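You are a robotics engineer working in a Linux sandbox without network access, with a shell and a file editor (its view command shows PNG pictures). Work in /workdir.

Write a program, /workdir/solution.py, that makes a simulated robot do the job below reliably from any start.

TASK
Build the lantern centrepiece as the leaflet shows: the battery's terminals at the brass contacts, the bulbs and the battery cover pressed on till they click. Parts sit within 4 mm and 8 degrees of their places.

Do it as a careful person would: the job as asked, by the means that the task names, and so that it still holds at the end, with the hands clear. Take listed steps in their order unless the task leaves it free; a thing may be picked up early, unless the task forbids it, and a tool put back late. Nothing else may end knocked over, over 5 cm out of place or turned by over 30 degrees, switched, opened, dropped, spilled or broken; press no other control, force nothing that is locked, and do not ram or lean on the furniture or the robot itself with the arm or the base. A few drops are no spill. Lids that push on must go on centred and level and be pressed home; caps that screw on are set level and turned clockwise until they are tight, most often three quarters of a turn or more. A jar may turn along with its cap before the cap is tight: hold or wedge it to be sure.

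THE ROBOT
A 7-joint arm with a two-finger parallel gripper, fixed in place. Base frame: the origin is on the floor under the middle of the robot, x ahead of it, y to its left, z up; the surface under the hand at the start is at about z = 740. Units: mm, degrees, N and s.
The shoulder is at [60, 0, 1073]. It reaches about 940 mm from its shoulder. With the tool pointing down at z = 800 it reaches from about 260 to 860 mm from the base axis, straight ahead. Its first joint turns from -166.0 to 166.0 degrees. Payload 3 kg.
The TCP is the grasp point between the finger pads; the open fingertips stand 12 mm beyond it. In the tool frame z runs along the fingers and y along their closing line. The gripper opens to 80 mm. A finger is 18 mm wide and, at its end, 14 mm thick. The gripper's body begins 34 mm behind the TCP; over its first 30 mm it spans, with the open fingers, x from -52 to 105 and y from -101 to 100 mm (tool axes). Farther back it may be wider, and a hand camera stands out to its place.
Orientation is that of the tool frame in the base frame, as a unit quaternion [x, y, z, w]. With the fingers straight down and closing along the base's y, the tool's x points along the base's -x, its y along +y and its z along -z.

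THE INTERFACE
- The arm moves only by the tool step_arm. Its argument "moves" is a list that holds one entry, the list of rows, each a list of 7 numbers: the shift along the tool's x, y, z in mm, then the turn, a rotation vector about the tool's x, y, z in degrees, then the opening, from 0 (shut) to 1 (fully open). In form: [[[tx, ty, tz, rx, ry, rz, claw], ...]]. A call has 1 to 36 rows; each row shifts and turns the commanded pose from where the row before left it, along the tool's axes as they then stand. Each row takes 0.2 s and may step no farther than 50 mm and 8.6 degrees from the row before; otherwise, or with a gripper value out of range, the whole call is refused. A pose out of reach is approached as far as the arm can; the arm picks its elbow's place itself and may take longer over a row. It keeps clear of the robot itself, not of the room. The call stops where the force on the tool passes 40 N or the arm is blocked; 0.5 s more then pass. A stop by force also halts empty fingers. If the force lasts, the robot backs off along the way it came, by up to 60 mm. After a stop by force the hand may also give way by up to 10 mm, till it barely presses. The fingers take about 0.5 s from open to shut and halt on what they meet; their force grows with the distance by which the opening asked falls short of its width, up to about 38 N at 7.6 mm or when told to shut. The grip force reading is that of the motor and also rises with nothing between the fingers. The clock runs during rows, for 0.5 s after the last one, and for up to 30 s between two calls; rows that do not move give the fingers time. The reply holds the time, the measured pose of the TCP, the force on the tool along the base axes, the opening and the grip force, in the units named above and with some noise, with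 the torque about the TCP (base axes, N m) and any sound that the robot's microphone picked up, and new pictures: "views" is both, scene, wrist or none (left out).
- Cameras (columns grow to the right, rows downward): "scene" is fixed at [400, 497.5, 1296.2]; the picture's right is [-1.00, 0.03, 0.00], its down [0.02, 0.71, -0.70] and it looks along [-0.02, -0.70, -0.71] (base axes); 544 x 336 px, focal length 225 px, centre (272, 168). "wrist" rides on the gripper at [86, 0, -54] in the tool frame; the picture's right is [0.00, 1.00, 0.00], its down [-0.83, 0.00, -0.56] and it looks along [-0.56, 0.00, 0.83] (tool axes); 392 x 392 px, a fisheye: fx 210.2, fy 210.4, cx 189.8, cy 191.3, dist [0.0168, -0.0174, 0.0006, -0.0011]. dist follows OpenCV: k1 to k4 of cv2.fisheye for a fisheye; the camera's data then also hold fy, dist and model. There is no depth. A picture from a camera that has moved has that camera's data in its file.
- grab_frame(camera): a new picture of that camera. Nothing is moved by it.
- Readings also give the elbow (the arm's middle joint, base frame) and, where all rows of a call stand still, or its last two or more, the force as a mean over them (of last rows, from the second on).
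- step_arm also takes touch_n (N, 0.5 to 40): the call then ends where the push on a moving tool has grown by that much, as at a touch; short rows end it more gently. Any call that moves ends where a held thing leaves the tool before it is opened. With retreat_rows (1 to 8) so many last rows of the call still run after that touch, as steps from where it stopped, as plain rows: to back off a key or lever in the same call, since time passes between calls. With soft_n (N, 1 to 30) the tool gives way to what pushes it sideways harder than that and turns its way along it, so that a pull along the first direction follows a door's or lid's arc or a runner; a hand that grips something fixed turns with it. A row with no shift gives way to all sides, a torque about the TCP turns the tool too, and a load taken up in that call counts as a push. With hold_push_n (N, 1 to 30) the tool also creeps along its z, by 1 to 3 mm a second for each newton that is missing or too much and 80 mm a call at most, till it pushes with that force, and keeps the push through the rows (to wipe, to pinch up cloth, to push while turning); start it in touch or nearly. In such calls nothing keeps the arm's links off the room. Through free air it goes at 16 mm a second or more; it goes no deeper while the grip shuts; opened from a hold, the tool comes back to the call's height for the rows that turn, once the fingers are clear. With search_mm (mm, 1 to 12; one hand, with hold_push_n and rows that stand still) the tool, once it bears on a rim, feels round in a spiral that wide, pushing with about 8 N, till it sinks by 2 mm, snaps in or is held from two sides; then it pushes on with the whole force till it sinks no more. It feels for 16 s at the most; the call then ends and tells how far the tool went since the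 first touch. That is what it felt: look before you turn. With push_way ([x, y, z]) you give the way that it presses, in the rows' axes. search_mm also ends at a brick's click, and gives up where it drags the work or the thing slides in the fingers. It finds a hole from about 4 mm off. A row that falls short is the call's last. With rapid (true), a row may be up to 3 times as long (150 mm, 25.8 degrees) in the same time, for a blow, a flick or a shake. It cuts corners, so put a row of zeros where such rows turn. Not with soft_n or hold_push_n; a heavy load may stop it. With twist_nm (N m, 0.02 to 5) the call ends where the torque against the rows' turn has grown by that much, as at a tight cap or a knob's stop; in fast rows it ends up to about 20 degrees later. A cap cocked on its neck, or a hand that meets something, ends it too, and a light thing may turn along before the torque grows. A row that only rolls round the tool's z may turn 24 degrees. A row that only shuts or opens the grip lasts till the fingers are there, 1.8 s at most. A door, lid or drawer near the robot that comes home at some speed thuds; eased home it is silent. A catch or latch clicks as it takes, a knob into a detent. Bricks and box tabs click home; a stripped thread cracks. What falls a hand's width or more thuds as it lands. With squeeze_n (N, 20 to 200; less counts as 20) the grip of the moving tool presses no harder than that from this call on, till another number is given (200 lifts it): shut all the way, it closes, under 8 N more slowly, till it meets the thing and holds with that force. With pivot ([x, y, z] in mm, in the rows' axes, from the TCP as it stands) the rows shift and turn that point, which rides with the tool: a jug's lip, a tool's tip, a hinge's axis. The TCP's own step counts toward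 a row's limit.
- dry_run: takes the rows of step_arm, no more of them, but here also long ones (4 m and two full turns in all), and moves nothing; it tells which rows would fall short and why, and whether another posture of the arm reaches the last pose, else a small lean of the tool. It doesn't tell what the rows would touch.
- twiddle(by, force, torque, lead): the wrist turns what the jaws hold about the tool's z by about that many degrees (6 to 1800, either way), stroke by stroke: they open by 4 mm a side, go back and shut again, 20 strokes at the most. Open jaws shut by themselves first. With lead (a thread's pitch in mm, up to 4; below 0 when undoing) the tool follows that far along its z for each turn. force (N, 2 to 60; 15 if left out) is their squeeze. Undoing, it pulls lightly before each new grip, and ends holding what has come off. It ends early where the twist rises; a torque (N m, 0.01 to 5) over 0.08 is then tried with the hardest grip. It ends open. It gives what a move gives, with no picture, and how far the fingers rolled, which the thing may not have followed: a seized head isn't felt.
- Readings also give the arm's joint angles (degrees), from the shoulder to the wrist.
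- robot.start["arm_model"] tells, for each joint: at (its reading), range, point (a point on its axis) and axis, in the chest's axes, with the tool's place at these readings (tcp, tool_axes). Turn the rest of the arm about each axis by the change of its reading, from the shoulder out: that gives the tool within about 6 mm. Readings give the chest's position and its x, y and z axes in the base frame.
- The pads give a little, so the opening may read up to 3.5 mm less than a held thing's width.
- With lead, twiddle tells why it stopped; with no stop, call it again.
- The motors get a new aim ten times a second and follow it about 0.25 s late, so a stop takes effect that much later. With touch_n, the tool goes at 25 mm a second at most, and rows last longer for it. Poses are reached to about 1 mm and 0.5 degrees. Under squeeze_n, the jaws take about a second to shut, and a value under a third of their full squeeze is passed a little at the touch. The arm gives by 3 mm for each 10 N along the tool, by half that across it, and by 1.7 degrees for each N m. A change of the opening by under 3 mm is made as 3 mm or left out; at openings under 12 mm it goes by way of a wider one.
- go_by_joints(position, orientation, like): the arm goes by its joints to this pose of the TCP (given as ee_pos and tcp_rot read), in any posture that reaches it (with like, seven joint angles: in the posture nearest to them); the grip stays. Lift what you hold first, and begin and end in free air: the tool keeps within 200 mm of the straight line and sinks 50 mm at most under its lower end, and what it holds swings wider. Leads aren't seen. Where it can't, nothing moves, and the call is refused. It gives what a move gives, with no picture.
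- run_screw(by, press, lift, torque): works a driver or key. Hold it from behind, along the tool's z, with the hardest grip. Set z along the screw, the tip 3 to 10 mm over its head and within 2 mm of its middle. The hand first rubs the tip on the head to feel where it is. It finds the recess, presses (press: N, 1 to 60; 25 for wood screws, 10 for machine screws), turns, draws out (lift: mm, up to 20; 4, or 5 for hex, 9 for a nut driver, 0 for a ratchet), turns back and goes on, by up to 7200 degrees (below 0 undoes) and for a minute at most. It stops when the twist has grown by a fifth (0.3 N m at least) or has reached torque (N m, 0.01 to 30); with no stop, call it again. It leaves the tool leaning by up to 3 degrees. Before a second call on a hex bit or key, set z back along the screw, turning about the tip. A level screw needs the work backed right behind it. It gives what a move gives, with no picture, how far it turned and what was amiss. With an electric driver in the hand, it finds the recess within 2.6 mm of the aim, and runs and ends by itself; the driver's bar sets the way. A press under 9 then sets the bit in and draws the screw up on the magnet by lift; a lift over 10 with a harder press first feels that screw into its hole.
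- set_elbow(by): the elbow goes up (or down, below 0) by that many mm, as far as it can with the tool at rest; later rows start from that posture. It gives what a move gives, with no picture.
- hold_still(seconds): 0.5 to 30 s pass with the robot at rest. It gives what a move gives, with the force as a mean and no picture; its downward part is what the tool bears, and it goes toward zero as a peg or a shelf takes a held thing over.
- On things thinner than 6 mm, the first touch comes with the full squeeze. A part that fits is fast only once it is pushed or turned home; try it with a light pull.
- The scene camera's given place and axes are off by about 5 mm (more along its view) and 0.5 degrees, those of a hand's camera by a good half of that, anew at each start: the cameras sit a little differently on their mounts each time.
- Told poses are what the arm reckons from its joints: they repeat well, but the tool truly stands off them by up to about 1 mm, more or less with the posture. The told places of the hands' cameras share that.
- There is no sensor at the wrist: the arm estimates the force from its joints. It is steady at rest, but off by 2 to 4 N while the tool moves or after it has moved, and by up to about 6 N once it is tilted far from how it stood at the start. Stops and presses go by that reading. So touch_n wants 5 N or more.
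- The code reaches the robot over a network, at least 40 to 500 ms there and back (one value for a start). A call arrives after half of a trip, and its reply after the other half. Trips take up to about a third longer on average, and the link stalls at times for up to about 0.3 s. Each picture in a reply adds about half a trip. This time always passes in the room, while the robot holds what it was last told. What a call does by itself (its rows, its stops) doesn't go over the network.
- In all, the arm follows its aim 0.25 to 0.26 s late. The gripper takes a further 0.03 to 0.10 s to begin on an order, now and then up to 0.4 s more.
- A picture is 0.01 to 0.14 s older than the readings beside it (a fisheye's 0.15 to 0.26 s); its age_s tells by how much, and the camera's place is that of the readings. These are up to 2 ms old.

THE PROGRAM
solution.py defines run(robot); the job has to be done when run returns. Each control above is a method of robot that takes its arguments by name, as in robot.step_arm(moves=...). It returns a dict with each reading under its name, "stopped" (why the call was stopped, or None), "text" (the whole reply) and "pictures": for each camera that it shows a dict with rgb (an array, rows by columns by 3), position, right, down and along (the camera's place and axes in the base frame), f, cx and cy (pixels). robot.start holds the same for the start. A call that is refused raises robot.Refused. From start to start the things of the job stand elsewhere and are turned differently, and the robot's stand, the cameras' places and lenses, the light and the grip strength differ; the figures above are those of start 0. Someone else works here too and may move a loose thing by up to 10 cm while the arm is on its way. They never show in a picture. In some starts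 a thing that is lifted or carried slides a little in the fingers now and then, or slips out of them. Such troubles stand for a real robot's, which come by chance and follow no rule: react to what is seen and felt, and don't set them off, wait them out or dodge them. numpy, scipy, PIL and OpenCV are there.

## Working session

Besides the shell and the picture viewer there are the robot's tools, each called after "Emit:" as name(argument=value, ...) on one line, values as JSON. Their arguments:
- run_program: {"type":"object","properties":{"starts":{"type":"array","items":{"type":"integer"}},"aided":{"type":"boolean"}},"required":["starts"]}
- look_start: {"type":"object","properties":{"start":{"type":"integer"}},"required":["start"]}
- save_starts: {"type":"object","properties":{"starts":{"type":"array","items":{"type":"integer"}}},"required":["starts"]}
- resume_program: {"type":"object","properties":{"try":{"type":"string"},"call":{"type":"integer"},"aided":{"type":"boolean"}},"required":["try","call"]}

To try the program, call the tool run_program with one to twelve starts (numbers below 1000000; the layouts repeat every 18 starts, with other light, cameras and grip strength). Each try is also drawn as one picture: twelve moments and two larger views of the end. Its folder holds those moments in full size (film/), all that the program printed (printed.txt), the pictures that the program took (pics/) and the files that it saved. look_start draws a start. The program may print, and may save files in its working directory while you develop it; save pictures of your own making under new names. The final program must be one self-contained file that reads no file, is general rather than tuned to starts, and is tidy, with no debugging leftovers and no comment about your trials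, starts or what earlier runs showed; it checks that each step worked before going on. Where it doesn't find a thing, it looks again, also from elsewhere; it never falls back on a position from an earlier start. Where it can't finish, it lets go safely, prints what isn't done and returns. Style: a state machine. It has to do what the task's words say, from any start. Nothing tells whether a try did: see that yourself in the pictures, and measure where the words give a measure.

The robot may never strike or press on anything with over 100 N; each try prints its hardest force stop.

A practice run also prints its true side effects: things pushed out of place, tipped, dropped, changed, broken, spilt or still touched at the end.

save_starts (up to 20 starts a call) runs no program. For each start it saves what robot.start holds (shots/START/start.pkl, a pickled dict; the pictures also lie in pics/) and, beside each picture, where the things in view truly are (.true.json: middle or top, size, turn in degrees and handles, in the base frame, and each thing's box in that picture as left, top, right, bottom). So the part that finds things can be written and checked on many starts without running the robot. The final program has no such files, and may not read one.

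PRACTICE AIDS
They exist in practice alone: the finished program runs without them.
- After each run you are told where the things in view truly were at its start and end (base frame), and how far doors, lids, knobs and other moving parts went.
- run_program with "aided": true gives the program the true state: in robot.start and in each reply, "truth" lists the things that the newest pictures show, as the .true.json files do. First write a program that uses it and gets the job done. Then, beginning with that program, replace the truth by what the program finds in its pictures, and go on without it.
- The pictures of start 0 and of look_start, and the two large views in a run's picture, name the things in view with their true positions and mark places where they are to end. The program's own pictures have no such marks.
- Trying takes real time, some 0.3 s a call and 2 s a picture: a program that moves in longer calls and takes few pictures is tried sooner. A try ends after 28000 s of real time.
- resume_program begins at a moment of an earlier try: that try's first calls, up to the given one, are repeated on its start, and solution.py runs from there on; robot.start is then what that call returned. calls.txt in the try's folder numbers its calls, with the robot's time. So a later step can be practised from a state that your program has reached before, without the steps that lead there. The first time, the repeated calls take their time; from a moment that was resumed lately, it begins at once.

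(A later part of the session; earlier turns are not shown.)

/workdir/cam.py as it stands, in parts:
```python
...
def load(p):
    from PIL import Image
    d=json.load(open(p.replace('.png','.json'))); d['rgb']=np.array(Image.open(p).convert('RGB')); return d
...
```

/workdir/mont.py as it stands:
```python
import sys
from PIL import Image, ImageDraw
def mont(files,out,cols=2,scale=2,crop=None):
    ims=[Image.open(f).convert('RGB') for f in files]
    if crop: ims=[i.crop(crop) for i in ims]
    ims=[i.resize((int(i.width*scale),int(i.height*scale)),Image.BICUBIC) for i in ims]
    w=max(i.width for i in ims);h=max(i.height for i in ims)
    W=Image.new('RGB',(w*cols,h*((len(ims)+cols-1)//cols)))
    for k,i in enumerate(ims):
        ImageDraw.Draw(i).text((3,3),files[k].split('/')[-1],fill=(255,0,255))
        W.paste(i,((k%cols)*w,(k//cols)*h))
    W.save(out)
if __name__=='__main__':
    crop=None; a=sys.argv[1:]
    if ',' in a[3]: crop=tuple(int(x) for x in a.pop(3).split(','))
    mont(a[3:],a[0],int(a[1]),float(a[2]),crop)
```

Emit:
run_program(starts=[24,25,26,27,28,29,30,31,32,33,34,35], aided=true)

```text
start 24: the program ran to its end; ended at 57 s after 33 calls; force stops 0; side effects: none; picture: runs/009_start24/film.png
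truly, at the start (base frame, mm): oak centrepiece foot middle [465.0, 148.0, 754.0], turned -170.0 degrees; short stem middle [548.0, 575.0, 769.0], turned -169.0 degrees; small white lantern middle [671.0, -206.0, 763.0], turned 29.0 degrees; medium stem middle [676.0, 143.0, 781.0], turned 101.0 degrees; small yellow lantern middle [413.0, -20.0, 763.0], turned -115.0 degrees; long stem middle [584.0, 486.0, 794.0], turned 80.0 degrees; small red lantern middle [520.0, -56.0, 763.0], turned -20.0 degrees; medium stem middle [617.0, 592.0, 781.0], turned 51.0 degrees; small yellow lantern middle [678.0, -51.0, 763.0], turned -84.0 degrees; short stem middle [778.0, 328.0, 769.0], turned 172.0 degrees; small white lantern middle [605.0, -54.0, 763.0], turned 92.0 degrees; block battery middle [724.0, 82.0, 748.0], turned -3.0 degrees; lantern bulb middle [459.0, 270.0, 748.0], turned -126.0 degrees; lantern bulb middle [579.0, 312.0, 748.0], turned 95.0 degrees; lantern bulb middle [492.0, 356.0, 748.0], turned 116.0 degrees; lantern bulb middle [521.0, 294.0, 748.0], turned -179.0 degrees
truly, at the end (base frame, mm): oak centrepiece foot middle [465.0, 148.0, 754.0], turned -170.0 degrees; short stem middle [548.0, 575.0, 769.0], turned -169.0 degrees; small white lantern middle [671.0, -206.0, 763.0], turned 29.0 degrees; medium stem middle [676.0, 143.0, 781.0], turned 101.0 degrees; small yellow lantern middle [413.0, -20.0, 763.0], turned -115.0 degrees; long stem middle [584.0, 486.0, 794.0], turned 80.0 degrees; small red lantern middle [520.0, -56.0, 763.0], turned -20.0 degrees; medium stem middle [617.0, 592.0, 781.0], turned 51.0 degrees; small yellow lantern middle [678.0, -51.0, 763.0], turned -84.0 degrees; short stem middle [778.0, 328.0, 769.0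], turned 172.0 degrees; small white lantern middle [605.0, -54.0, 763.0], turned 92.0 degrees; block battery middle [724.0, 82.0, 748.0], turned -3.0 degrees; lantern bulb middle [459.0, 270.0, 748.0], turned -126.0 degrees; lantern bulb middle [579.0, 312.0, 748.0], turned 95.0 degrees; lantern bulb middle [492.0, 356.0, 748.0], turned 116.0 degrees; lantern bulb middle [521.0, 294.0, 748.0], turned -179.0 degrees

start 25: the program ran to its end; ended at 43 s after 33 calls; force stops 0; side effects: none; picture: runs/009_start25/film.png
truly, at the start (base frame, mm): oak centrepiece foot middle [570.0, 73.0, 754.0], turned 99.0 degrees; short stem middle [665.0, 502.0, 769.0], turned -10.0 degrees; small white lantern middle [782.0, -257.0, 763.0], turned -103.0 degrees; medium stem middle [661.0, 450.0, 781.0], turned -25.0 degrees; small yellow lantern middle [541.0, -187.0, 763.0], turned -22.0 degrees; long stem middle [476.0, 307.0, 794.0], turned -30.0 degrees; small red lantern middle [666.0, -169.0, 763.0], turned -157.0 degrees; medium stem middle [650.0, 300.0, 781.0], turned -151.0 degrees; small yellow lantern middle [825.0, -133.0, 763.0], turned -133.0 degrees; short stem middle [724.0, 59.0, 769.0], turned 104.0 degrees; small white lantern middle [616.0, -328.0, 763.0], turned 31.0 degrees; block battery middle [720.0, -2.0, 748.0], turned 3.0 degrees; lantern bulb middle [571.0, 372.0, 748.0], turned -170.0 degrees; lantern bulb middle [646.0, 348.0, 748.0], turned 2.0 degrees; lantern bulb middle [567.0, 416.0, 748.0], turned 35.0 degrees; lantern bulb middle [702.0, 357.0, 748.0], turned 93.0 degrees
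truly, at the end (base frame, mm): oak centrepiece foot middle [570.0, 73.0, 754.0], turned 99.0 degrees; short stem middle [665.0, 502.0, 769.0], turned -10.0 degrees; small white lantern middle [782.0, -257.0, 763.0], turned -103.0 degrees; medium stem middle [661.0, 450.0, 781.0], turned -25.0 degrees; small yellow lantern middle [541.0, -187.0, 763.0], turned -22.0 degrees; long stem middle [476.0, 307.0, 794.0], turned -30.0 degrees; small red lantern middle [666.0, -169.0, 763.0], turned -157.0 degrees; medium stem middle [650.0, 300.0, 781.0], turned -151.0 degrees; small yellow lantern middle [825.0, -133.0, 763.0], turned -133.0 degrees; short stem middle [724.0, 59.0, 769.0], turned 104.0 degrees; small white lantern middle [616.0, -328.0, 763.0], turned 31.0 degrees; block battery middle [720.0, -2.0, 748.0], turned 3.0 degrees; lantern bulb middle [571.0, 372.0, 748.0], turned -170.0 degrees; lantern bulb middle [646.0, 348.0, 748.0], turned 2.0 degrees; lantern bulb middle [567.0, 416.0, 748.0], turned 35.0 degrees; lantern bulb middle [702.0, 357.0, 748.0], turned 93.0 degrees

start 26: the program ran to its end; ended at 47 s after 33 calls; force stops 0; side effects: none; picture: runs/009_start26/film.png
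truly, at the start (base frame, mm): oak centrepiece foot middle [531.0, 134.0, 754.0], turned 3.0 degrees; short stem middle [627.0, 384.0, 769.0], turned 35.0 degrees; small white lantern middle [628.0, -195.0, 763.0], turned 162.0 degrees; medium stem middle [565.0, 505.0, 781.0], turned -154.0 degrees; small yellow lantern middle [499.0, -47.0, 763.0], turned 137.0 degrees; long stem middle [853.0, 377.0, 794.0], turned -32.0 degrees; small red lantern middle [642.0, -40.0, 763.0], turned -163.0 degrees; medium stem middle [648.0, 558.0, 781.0], turned 123.0 degrees; small yellow lantern middle [758.0, -169.0, 763.0], turned -174.0 degrees; short stem middle [687.0, 377.0, 769.0], turned 83.0 degrees; small white lantern middle [484.0, -173.0, 763.0], turned -13.0 degrees; block battery middle [733.0, -11.0, 748.0], turned -74.0 degrees; lantern bulb middle [557.0, 311.0, 748.0], turned 111.0 degrees; lantern bulb middle [398.0, 321.0, 748.0], turned 12.0 degrees; lantern bulb middle [410.0, 550.0, 748.0], turned -109.0 degrees; lantern bulb middle [546.0, 437.0, 748.0], turned -35.0 degrees
truly, at the end (base frame, mm): oak centrepiece foot middle [531.0, 134.0, 754.0], turned 3.0 degrees; short stem middle [627.0, 384.0, 769.0], turned 35.0 degrees; small white lantern middle [628.0, -195.0, 763.0], turned 162.0 degrees; medium stem middle [565.0, 505.0, 781.0], turned -154.0 degrees; small yellow lantern middle [499.0, -47.0, 763.0], turned 137.0 degrees; long stem middle [853.0, 377.0, 794.0], turned -32.0 degrees; small red lantern middle [642.0, -40.0, 763.0], turned -163.0 degrees; medium stem middle [648.0, 558.0, 781.0], turned 123.0 degrees; small yellow lantern middle [758.0, -169.0, 763.0], turned -174.0 degrees; small white lantern middle [484.0,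 -173.0, 763.0], turned -13.0 degrees; block battery middle [733.0, -11.0, 748.0], turned -74.0 degrees; lantern bulb middle [557.0, 311.0, 748.0], turned 111.0 degrees; lantern bulb middle [398.0, 321.0, 748.0], turned 12.0 degrees; lantern bulb middle [410.0, 550.0, 748.0], turned -109.0 degrees; lantern bulb middle [546.0, 437.0, 748.0], turned -35.0 degrees; lantern bulb middle [615.0, 475.0, 748.0], turned -46.0 degrees

start 27: the program ran to its end; ended at 44 s after 33 calls; force stops 0; side effects: none; picture: runs/009_start27/film.png
truly, at the start (base frame, mm): oak centrepiece foot middle [467.0, 41.0, 754.0], turned -115.0 degrees; short stem middle [645.0, 100.0, 769.0], turned -17.0 degrees; small white lantern middle [715.0, -272.0, 763.0], turned 109.0 degrees; medium stem middle [770.0, 164.0, 781.0], turned -29.0 degrees; small yellow lantern middle [480.0, -207.0, 763.0], turned -51.0 degrees; long stem middle [642.0, 450.0, 794.0], turned -3.0 degrees; small red lantern middle [733.0, -149.0, 763.0], turned -167.0 degrees; medium stem middle [718.0, 545.0, 781.0], turned 51.0 degrees; small yellow lantern middle [863.0, -209.0, 763.0], turned 139.0 degrees; short stem middle [667.0, 285.0, 769.0], turned 23.0 degrees; small white lantern middle [716.0, -363.0, 763.0], turned -170.0 degrees; block battery middle [782.0, 23.0, 748.0], turned 178.0 degrees; lantern bulb middle [472.0, 325.0, 748.0], turned 107.0 degrees; lantern bulb middle [601.0, 395.0, 748.0], turned -3.0 degrees; lantern bulb middle [551.0, 530.0, 748.0], turned 108.0 degrees; lantern bulb middle [639.0, 354.0, 748.0], turned -143.0 degrees
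truly, at the end (base frame, mm): oak centrepiece foot middle [467.0, 41.0, 754.0], turned -115.0 degrees; short stem middle [645.0, 100.0, 769.0], turned -17.0 degrees; small white lantern middle [715.0, -272.0, 763.0], turned 109.0 degrees; medium stem middle [770.0, 164.0, 781.0], turned -29.0 degrees; small yellow lantern middle [480.0, -207.0, 763.0], turned -51.0 degrees; long stem middle [642.0, 450.0, 794.0], turned -3.0 degrees; small red lantern middle [733.0, -149.0, 763.0], turned -167.0 degrees; medium stem middle [718.0, 545.0, 781.0], turned 51.0 degrees; small yellow lantern middle [863.0, -209.0, 763.0], turned 139.0 degrees; short stem middle [667.0, 285.0, 769.0], turned 23.0 degrees; small white lantern middle [716.0, -363.0, 763.0], turned -170.0 degrees; block battery middle [782.0, 23.0, 748.0], turned 178.0 degrees; lantern bulb middle [472.0, 325.0, 748.0], turned 107.0 degrees; lantern bulb middle [601.0, 395.0, 748.0], turned -3.0 degrees; lantern bulb middle [551.0, 530.0, 748.0], turned 108.0 degrees; lantern bulb middle [639.0, 354.0, 748.0], turned -143.0 degrees

start 28: the program ran to its end; ended at 48 s after 33 calls; force stops 0; side effects: none; picture: runs/009_start28/film.png
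truly, at the start (base frame, mm): oak centrepiece foot middle [613.0, 98.0, 754.0], turned -91.0 degrees; short stem middle [699.0, 518.0, 769.0], turned -4.0 degrees; small white lantern middle [741.0, -250.0, 763.0], turned -68.0 degrees; medium stem middle [822.0, 257.0, 781.0], turned -25.0 degrees; small yellow lantern middle [607.0, -178.0, 763.0], turned 69.0 degrees; long stem middle [589.0, 578.0, 794.0], turned -6.0 degrees; small red lantern middle [796.0, -104.0, 763.0], turned -78.0 degrees; medium stem middle [557.0, 383.0, 781.0], turned -7.0 degrees; small yellow lantern middle [842.0, -232.0, 763.0], turned -73.0 degrees; short stem middle [701.0, 466.0, 769.0], turned -34.0 degrees; small white lantern middle [524.0, -284.0, 763.0], turned -69.0 degrees; block battery middle [807.0, -8.0, 748.0], turned 155.0 degrees; lantern bulb middle [475.0, 230.0, 748.0], turned -142.0 degrees; lantern bulb middle [501.0, 334.0, 748.0], turned -70.0 degrees; lantern bulb middle [550.0, 435.0, 748.0], turned 170.0 degrees; lantern bulb middle [597.0, 317.0, 748.0], turned -1.0 degrees
truly, at the end (base frame, mm): oak centrepiece foot middle [613.0, 98.0, 754.0], turned -91.0 degrees; short stem middle [699.0, 518.0, 769.0], turned -4.0 degrees; small white lantern middle [741.0, -250.0, 763.0], turned -68.0 degrees; medium stem middle [822.0, 257.0, 781.0], turned -25.0 degrees; small yellow lantern middle [607.0, -178.0, 763.0], turned 69.0 degrees; long stem middle [589.0, 578.0, 794.0], turned -6.0 degrees; small red lantern middle [796.0, -104.0, 763.0], turned -78.0 degrees; medium stem middle [557.0, 383.0, 781.0], turned -7.0 degrees; small yellow lantern middle [842.0, -232.0, 763.0], turned -73.0 degrees; short stem middle [701.0, 466.0, 769.0],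 turned -34.0 degrees; small white lantern middle [524.0, -284.0, 763.0], turned -69.0 degrees; block battery middle [807.0, -8.0, 748.0], turned 155.0 degrees; lantern bulb middle [475.0, 230.0, 748.0], turned -142.0 degrees; lantern bulb middle [501.0, 334.0, 748.0], turned -70.0 degrees; lantern bulb middle [550.0, 435.0, 748.0], turned 170.0 degrees; lantern bulb middle [597.0, 317.0, 748.0], turned -1.0 degrees

start 29: the program ran to its end; ended at 55 s after 33 calls; force stops 0; side effects: none; picture: runs/009_start29/film.png
truly, at the start (base frame, mm): oak centrepiece foot middle [517.0, 85.0, 754.0], turned -95.0 degrees; short stem middle [520.0, 457.0, 769.0], turned -120.0 degrees; small white lantern middle [706.0, -314.0, 763.0], turned 63.0 degrees; medium stem middle [665.0, 533.0, 781.0], turned -33.0 degrees; small yellow lantern middle [572.0, -144.0, 763.0], turned 47.0 degrees; long stem middle [459.0, 526.0, 794.0], turned -16.0 degrees; small red lantern middle [722.0, -184.0, 763.0], turned -117.0 degrees; medium stem middle [791.0, 292.0, 781.0], turned -59.0 degrees; small yellow lantern middle [829.0, -178.0, 763.0], turned 132.0 degrees; small white lantern middle [571.0, -251.0, 763.0], turned 101.0 degrees; block battery middle [697.0, 87.0, 748.0], turned -21.0 degrees; lantern bulb middle [563.0, 309.0, 748.0], turned -175.0 degrees; lantern bulb middle [492.0, 306.0, 748.0], turned 2.0 degrees; lantern bulb middle [577.0, 470.0, 748.0], turned -28.0 degrees; lantern bulb middle [613.0, 336.0, 748.0], turned -25.0 degrees; lantern bulb middle [605.0, 388.0, 748.0], turned -103.0 degrees
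truly, at the end (base frame, mm): oak centrepiece foot middle [517.0, 85.0, 754.0], turned -95.0 degrees; short stem middle [520.0, 457.0, 769.0], turned -120.0 degrees; small white lantern middle [706.0, -314.0, 763.0], turned 63.0 degrees; medium stem middle [665.0, 533.0, 781.0], turned -33.0 degrees; small yellow lantern middle [572.0, -144.0, 763.0], turned 47.0 degrees; long stem middle [459.0, 526.0, 794.0], turned -16.0 degrees; small red lantern middle [722.0, -184.0, 763.0], turned -117.0 degrees; medium stem middle [791.0, 292.0, 781.0], turned -59.0 degrees; small yellow lantern middle [829.0, -178.0, 763.0], turned 132.0 degrees; short stem middle [741.0, 564.0, 769.0], turned 78.0 degrees; small white lantern middle [571.0, -251.0, 763.0], turned 101.0 degrees; block battery middle [697.0, 87.0, 748.0], turned -21.0 degrees; lantern bulb middle [563.0, 309.0, 748.0], turned -175.0 degrees; lantern bulb middle [492.0, 306.0, 748.0], turned 2.0 degrees; lantern bulb middle [577.0, 470.0, 748.0], turned -28.0 degrees; lantern bulb middle [613.0, 336.0, 748.0], turned -25.0 degrees

start 30: the program ran to its end; ended at 56 s after 33 calls; force stops 0; side effects: none; picture: runs/009_start30/film.png
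truly, at the start (base frame, mm): oak centrepiece foot middle [591.0, 67.0, 754.0], turned -88.0 degrees; short stem middle [777.0, 275.0, 769.0], turned 175.0 degrees; small white lantern middle [674.0, -400.0, 763.0], turned -130.0 degrees; medium stem middle [579.0, 540.0, 781.0], turned -29.0 degrees; small yellow lantern middle [384.0, -90.0, 763.0], turned -17.0 degrees; long stem middle [850.0, 370.0, 794.0], turned -89.0 degrees; small red lantern middle [573.0, -220.0, 763.0], turned 98.0 degrees; medium stem middle [587.0, 294.0, 781.0], turned 15.0 degrees; small yellow lantern middle [744.0, -242.0, 763.0], turned -151.0 degrees; short stem middle [374.0, 342.0, 769.0], turned 52.0 degrees; small white lantern middle [453.0, -335.0, 763.0], turned 87.0 degrees; block battery middle [711.0, -51.0, 748.0], turned -169.0 degrees; lantern bulb middle [498.0, 131.0, 748.0], turned -71.0 degrees; lantern bulb middle [642.0, 351.0, 748.0], turned 78.0 degrees; lantern bulb middle [542.0, 416.0, 748.0], turned -179.0 degrees; lantern bulb middle [537.0, 299.0, 748.0], turned 132.0 degrees
truly, at the end (base frame, mm): oak centrepiece foot middle [591.0, 67.0, 754.0], turned -88.0 degrees; short stem middle [777.0, 275.0, 769.0], turned 175.0 degrees; small white lantern middle [674.0, -400.0, 763.0], turned -130.0 degrees; medium stem middle [579.0, 540.0, 781.0], turned -29.0 degrees; small yellow lantern middle [384.0, -90.0, 763.0], turned -17.0 degrees; long stem middle [850.0, 370.0, 794.0], turned -89.0 degrees; small red lantern middle [573.0, -220.0, 763.0], turned 98.0 degrees; medium stem middle [587.0, 294.0, 781.0], turned 15.0 degrees; small yellow lantern middle [744.0, -242.0, 763.0], turned -151.0 degrees; short stem middle [374.0, 342.0, 769.0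], turned 52.0 degrees; small white lantern middle [453.0, -335.0, 763.0], turned 87.0 degrees; block battery middle [711.0, -51.0, 748.0], turned -169.0 degrees; lantern bulb middle [498.0, 131.0, 748.0], turned -71.0 degrees; lantern bulb middle [642.0, 351.0, 748.0], turned 78.0 degrees; lantern bulb middle [542.0, 416.0, 748.0], turned -179.0 degrees; lantern bulb middle [537.0, 299.0, 748.0], turned 132.0 degrees

start 31: the program ran to its end; ended at 46 s after 33 calls; force stops 0; side effects: none; picture: runs/009_start31/film.png
truly, at the start (base frame, mm): oak centrepiece foot middle [480.0, 195.0, 754.0], turned 105.0 degrees; short stem middle [651.0, 508.0, 769.0], turned -179.0 degrees; small white lantern middle [697.0, -171.0, 763.0], turned 172.0 degrees; medium stem middle [643.0, 101.0, 781.0], turned -13.0 degrees; small yellow lantern middle [573.0, -60.0, 763.0], turned -63.0 degrees; long stem middle [576.0, 433.0, 794.0], turned 40.0 degrees; small red lantern middle [728.0, -15.0, 763.0], turned 26.0 degrees; medium stem middle [703.0, 338.0, 781.0], turned 53.0 degrees; small yellow lantern middle [864.0, -110.0, 763.0], turned 20.0 degrees; short stem middle [707.0, 601.0, 769.0], turned 128.0 degrees; small white lantern middle [576.0, -140.0, 763.0], turned -173.0 degrees; block battery middle [757.0, 63.0, 748.0], turned -126.0 degrees; lantern bulb middle [515.0, 493.0, 748.0], turned 6.0 degrees; lantern bulb middle [623.0, 607.0, 748.0], turned -99.0 degrees; lantern bulb middle [668.0, 395.0, 748.0], turned 55.0 degrees; lantern bulb middle [583.0, 593.0, 748.0], turned -101.0 degrees
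truly, at the end (base frame, mm): oak centrepiece foot middle [480.0, 195.0, 754.0], turned 105.0 degrees; small white lantern middle [697.0, -171.0, 763.0], turned 172.0 degrees; medium stem middle [643.0, 101.0, 781.0], turned -13.0 degrees; small yellow lantern middle [573.0, -60.0, 763.0], turned -63.0 degrees; small red lantern middle [728.0, -15.0, 763.0], turned 26.0 degrees; medium stem middle [703.0, 338.0, 781.0], turned 53.0 degrees; small yellow lantern middle [864.0, -110.0, 763.0], turned 20.0 degrees; small white lantern middle [576.0, -140.0, 763.0], turned -173.0 degrees; block battery middle [757.0, 63.0, 748.0], turned -126.0 degrees; lantern bulb middle [699.0, 448.0, 748.0], turned -14.0 degrees; lantern bulb middle [515.0, 493.0, 748.0], turned 6.0 degrees; lantern bulb middle [623.0, 607.0, 748.0], turned -99.0 degrees; lantern bulb middle [668.0, 395.0, 748.0], turned 55.0 degrees; lantern bulb middle [583.0, 593.0, 748.0], turned -101.0 degrees; battery cover middle [708.0, 185.0, 750.0], turned 101.0 degrees

start 32: the program ran to its end; ended at 44 s after 33 calls; force stops 0; side effects: none; picture: runs/009_start32/film.png
truly, at the start (base frame, mm): oak centrepiece foot middle [401.0, -226.0, 754.0], turned 14.0 degrees; short stem middle [770.0, -131.0, 769.0], turned -132.0 degrees; small white lantern middle [436.0, -614.0, 763.0], turned -136.0 degrees; medium stem middle [727.0, -312.0, 781.0], turned 63.0 degrees; small yellow lantern middle [241.0, -439.0, 763.0], turned -102.0 degrees; long stem middle [503.0, 17.0, 794.0], turned 106.0 degrees; small red lantern middle [371.0, -539.0, 763.0], turned -143.0 degrees; medium stem middle [731.0, -165.0, 781.0], turned 128.0 degrees; small yellow lantern middle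 [328.0, -639.0, 763.0], turned 31.0 degrees; short stem middle [833.0, -338.0, 769.0], turned 121.0 degrees; small white lantern middle [124.0, -488.0, 763.0], turned -29.0 degrees; block battery middle [457.0, -525.0, 748.0], turned 175.0 degrees; lantern bulb middle [654.0, -137.0, 748.0], turned -108.0 degrees; lantern bulb middle [620.0, -75.0, 748.0], turned -165.0 degrees; lantern bulb middle [856.0, -56.0, 748.0], turned 11.0 degrees; lantern bulb middle [678.0, -85.0, 748.0], turned 120.0 degrees
truly, at the end (base frame, mm): oak centrepiece foot middle [401.0, -226.0, 754.0], turned 14.0 degrees; short stem middle [770.0, -131.0, 769.0], turned -132.0 degrees; small white lantern middle [436.0, -614.0, 763.0], turned -136.0 degrees; medium stem middle [727.0, -312.0, 781.0], turned 63.0 degrees; small yellow lantern middle [241.0, -439.0, 763.0], turned -102.0 degrees; long stem middle [503.0, 17.0, 794.0], turned 106.0 degrees; small red lantern middle [371.0, -539.0, 763.0], turned -143.0 degrees; medium stem middle [731.0, -165.0, 781.0], turned 128.0 degrees; small yellow lantern middle [328.0, -639.0, 763.0], turned 31.0 degrees; short stem middle [833.0, -338.0, 769.0], turned 121.0 degrees; small white lantern middle [124.0, -488.0, 763.0], turned -29.0 degrees; block battery middle [457.0, -525.0, 748.0], turned 175.0 degrees; lantern bulb middle [654.0, -137.0, 748.0], turned -108.0 degrees; lantern bulb middle [620.0, -75.0, 748.0], turned -165.0 degrees; lantern bulb middle [856.0, -56.0, 748.0], turned 11.0 degrees; lantern bulb middle [678.0, -85.0, 748.0], turned 120.0 degrees

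start 33: the program ran to its end; ended at 46 s after 33 calls; force stops 0; side effects: none; picture: runs/009_start33/film.png
truly, at the start (base frame, mm): oak centrepiece foot middle [495.0, 81.0, 754.0], turned -172.0 degrees; short stem middle [692.0, 421.0, 769.0], turned -7.0 degrees; small white lantern middle [780.0, -293.0, 763.0], turned 144.0 degrees; medium stem middle [437.0, 344.0, 781.0], turned -2.0 degrees; small yellow lantern middle [505.0, -157.0, 763.0], turned -1.0 degrees; long stem middle [852.0, 418.0, 794.0], turned 100.0 degrees; small red lantern middle [720.0, -3.0, 763.0], turned -174.0 degrees; medium stem middle [841.0, 234.0, 781.0], turned -179.0 degrees; small yellow lantern middle [828.0, -159.0, 763.0], turned 27.0 degrees; short stem middle [506.0, 236.0, 769.0], turned -164.0 degrees; small white lantern middle [627.0, -154.0, 763.0], turned 71.0 degrees; block battery middle [825.0, 33.0, 748.0], turned -13.0 degrees; lantern bulb middle [558.0, 305.0, 748.0], turned -152.0 degrees; lantern bulb middle [460.0, 294.0, 748.0], turned -134.0 degrees; lantern bulb middle [614.0, 573.0, 748.0], turned 20.0 degrees; lantern bulb middle [597.0, 401.0, 748.0], turned 174.0 degrees
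truly, at the end (base frame, mm): oak centrepiece foot middle [495.0, 81.0, 754.0], turned -172.0 degrees; short stem middle [692.0, 421.0, 769.0], turned -7.0 degrees; small white lantern middle [780.0, -293.0, 763.0], turned 144.0 degrees; medium stem middle [437.0, 344.0, 781.0], turned -2.0 degrees; small yellow lantern middle [505.0, -157.0, 763.0], turned -1.0 degrees; long stem middle [852.0, 418.0, 794.0], turned 100.0 degrees; small red lantern middle [720.0, -3.0, 763.0], turned -174.0 degrees; medium stem middle [841.0, 234.0, 781.0], turned -179.0 degrees; small yellow lantern middle [828.0, -159.0, 763.0], turned 27.0 degrees; short stem middle [506.0, 236.0, 769.0], turned -164.0 degrees; small white lantern middle [627.0, -154.0, 763.0], turned 71.0 degrees; block battery middle [825.0, 33.0, 748.0], turned -13.0 degrees; lantern bulb middle [558.0, 305.0, 748.0], turned -152.0 degrees; lantern bulb middle [460.0, 294.0, 748.0], turned -134.0 degrees; lantern bulb middle [614.0, 573.0, 748.0], turned 20.0 degrees; lantern bulb middle [597.0, 401.0, 748.0], turned 174.0 degrees

start 34: the program ran to its end; ended at 47 s after 33 calls; force stops 0; side effects: none; picture: runs/009_start34/film.png
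truly, at the start (base frame, mm): oak centrepiece foot middle [501.0, 199.0, 754.0], turned -74.0 degrees; short stem middle [708.0, 345.0, 769.0], turned -167.0 degrees; small white lantern middle [787.0, -204.0, 763.0], turned -79.0 degrees; medium stem middle [477.0, 509.0, 781.0], turned 43.0 degrees; small yellow lantern middle [403.0, -48.0, 763.0], turned 90.0 degrees; long stem middle [646.0, 414.0, 794.0], turned -66.0 degrees; small red lantern middle [661.0, -6.0, 763.0], turned -69.0 degrees; medium stem middle [821.0, 416.0, 781.0], turned -150.0 degrees; small yellow lantern middle [813.0, -55.0, 763.0], turned -41.0 degrees; short stem middle [682.0, 616.0, 769.0], turned 162.0 degrees; small white lantern middle [533.0, -117.0, 763.0], turned -5.0 degrees; block battery middle [736.0, 81.0, 748.0], turned -98.0 degrees; lantern bulb middle [643.0, 337.0, 748.0], turned 38.0 degrees; lantern bulb middle [511.0, 436.0, 748.0], turned 21.0 degrees; lantern bulb middle [607.0, 569.0, 748.0], turned 75.0 degrees; lantern bulb middle [625.0, 487.0, 748.0], turned -33.0 degrees
truly, at the end (base frame, mm): oak centrepiece foot middle [501.0, 199.0, 754.0], turned -74.0 degrees; short stem middle [708.0, 345.0, 769.0], turned -167.0 degrees; small white lantern middle [787.0, -204.0, 763.0], turned -79.0 degrees; medium stem middle [477.0, 509.0, 781.0], turned 43.0 degrees; small yellow lantern middle [403.0, -48.0, 763.0], turned 90.0 degrees; long stem middle [646.0, 414.0, 794.0], turned -66.0 degrees; small red lantern middle [661.0, -6.0, 763.0], turned -69.0 degrees; medium stem middle [821.0, 416.0, 781.0], turned -150.0 degrees; small yellow lantern middle [813.0, -55.0, 763.0], turned -41.0 degrees; small white lantern middle [533.0, -117.0,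 763.0], turned -5.0 degrees; block battery middle [736.0, 81.0, 748.0], turned -98.0 degrees; lantern bulb middle [643.0, 337.0, 748.0], turned 38.0 degrees; lantern bulb middle [511.0, 436.0, 748.0], turned 21.0 degrees; lantern bulb middle [607.0, 569.0, 748.0], turned 75.0 degrees; lantern bulb middle [769.0, 355.0, 748.0], turned -166.0 degrees; battery cover middle [741.0, 210.0, 750.0], turned 84.0 degrees

start 35: the program ran to its end; ended at 53 s after 33 calls; force stops 0; side effects: none; picture: runs/009_start35/film.png
truly, at the start (base frame, mm): oak centrepiece foot middle [589.0, 122.0, 754.0], turned -87.0 degrees; short stem middle [797.0, 381.0, 769.0], turned -136.0 degrees; small white lantern middle [653.0, -200.0, 763.0], turned 108.0 degrees; medium stem middle [446.0, 451.0, 781.0], turned -100.0 degrees; small yellow lantern middle [355.0, -9.0, 763.0], turned 39.0 degrees; long stem middle [537.0, 483.0, 794.0], turned 105.0 degrees; small red lantern middle [720.0, -18.0, 763.0], turned 41.0 degrees; medium stem middle [854.0, 431.0, 781.0], turned 154.0 degrees; small yellow lantern middle [744.0, -130.0, 763.0], turned 76.0 degrees; short stem middle [654.0, 373.0, 769.0], turned 42.0 degrees; small white lantern middle [529.0, -271.0, 763.0], turned -136.0 degrees; block battery middle [746.0, 165.0, 748.0], turned -51.0 degrees; lantern bulb middle [483.0, 373.0, 748.0], turned 70.0 degrees; lantern bulb middle [560.0, 333.0, 748.0], turned 102.0 degrees; lantern bulb middle [572.0, 416.0, 748.0], turned 40.0 degrees; lantern bulb middle [626.0, 481.0, 748.0], turned -5.0 degrees
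truly, at the end (base frame, mm): oak centrepiece foot middle [589.0, 122.0, 754.0], turned -87.0 degrees; short stem middle [797.0, 381.0, 769.0], turned -136.0 degrees; small white lantern middle [653.0, -200.0, 763.0], turned 108.0 degrees; medium stem middle [446.0, 451.0, 781.0], turned -100.0 degrees; small yellow lantern middle [355.0, -9.0, 763.0], turned 39.0 degrees; long stem middle [537.0, 483.0, 794.0], turned 105.0 degrees; small red lantern middle [720.0, -18.0, 763.0], turned 41.0 degrees; medium stem middle [854.0, 431.0, 781.0], turned 154.0 degrees; small yellow lantern middle [744.0, -130.0, 763.0], turned 76.0 degrees; short stem middle [654.0, 373.0, 769.0], turned 42.0 degrees; small white lantern middle [529.0, -271.0, 763.0], turned -136.0 degrees; block battery middle [746.0, 165.0, 748.0], turned -51.0 degrees; lantern bulb middle [483.0, 373.0, 748.0], turned 70.0 degrees; lantern bulb middle [560.0, 333.0, 748.0], turned 102.0 degrees; lantern bulb middle [572.0, 416.0, 748.0], turned 40.0 degrees; lantern bulb middle [626.0, 481.0, 748.0], turned -5.0 degrees
```

```bash
cd /workdir
python3 -c "
import json,glob,numpy as np
for s in range(18,36):
    d=json.load(open(glob.glob(f'runs/*start{s}/data.json')[0]))['truth']
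    o=[]
    for t in d:
        if t['name'] in ('leaflet','battery cover','stem holder'): o.append('%s %s y%d'%(t['name'][:4],t['centre'][:2],t['yaw']))
    b=[t for t in d if 'bulb' in t['name']]
    print(s,len(d),o,'bulb r',sorted(int(np.hypot(t['centre'][0]-60,t['centre'][1])) for t in b),sum(t['tilt']<10 for t in b))
"
```

```text
18 20 ['batt [716.0, 75.0] y-97', 'leaf [922.0, -36.0] y-88', 'stem [720.0, 260.0] y-90'] bulb r [534, 574, 611, 659, 820] 0
19 17 ['batt [715.0, 91.0] y-155'] bulb r [413, 489, 606, 633] 0
20 18 ['batt [744.0, 191.0] y83'] bulb r [526, 598, 616, 631, 769] 0
21 18 ['batt [839.0, 279.0] y35'] bulb r [514, 643, 732, 751, 819] 0
22 19 ['batt [711.0, 205.0] y105', 'leaf [935.0, 211.0] y-90'] bulb r [458, 541, 571, 573, 697] 1
23 17 [] bulb r [637, 678, 690, 754, 805] 1
24 18 ['batt [752.0, 160.0] y-89'] bulb r [481, 546, 559, 605, 665] 0
25 18 ['batt [780.0, 178.0] y77', 'stem [770.0, 410.0] y-90'] bulb r [632, 655, 681, 734] 0
26 19 ['batt [759.0, 220.0] y88', 'stem [720.0, 460.0] y-90'] bulb r [466, 586, 651, 653, 730] 0
27 18 ['batt [671.0, -3.0] y84'] bulb r [524, 631, 669, 678, 722] 0
28 18 ['batt [769.0, 163.0] y-25'] bulb r [474, 553, 623, 655, 665] 0
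29 19 ['batt [779.0, 167.0] y-106', 'stem [720.0, 360.0] y-90'] bulb r [529, 590, 647, 669, 698] 0
30 19 ['batt [731.0, 106.0] y-154', 'leaf [910.0, 92.0] y-88'] bulb r [457, 562, 575, 636, 679] 0
31 20 ['batt [708.0, 185.0] y101', 'leaf [938.0, 168.0] y-93', 'stem [770.0, 510.0] y-90'] bulb r [670, 725, 780, 790, 827] 0
32 16 [] bulb r [565, 609, 623, 797] 0
33 19 ['batt [729.0, 233.0] y-63', 'stem [770.0, 410.0] y-90'] bulb r [496, 583, 670, 779, 797] 0
34 18 ['batt [741.0, 210.0] y84'] bulb r [627, 673, 745, 789, 792] 0
35 16 [] bulb r [563, 600, 659, 742] 0
```

```bash
cd /workdir; python3 mont.py v/m.png 4 1 $(ls runs/008_start19/pics/*wrist.png | tail -n +2 | head -12); python3 mont.py v/m2.png 6 0.68 $(for s in $(seq 18 35); do ls runs/*_start$s/pics/*wrist.png | sed -n 6p; done)
```

```text
(no output)
```

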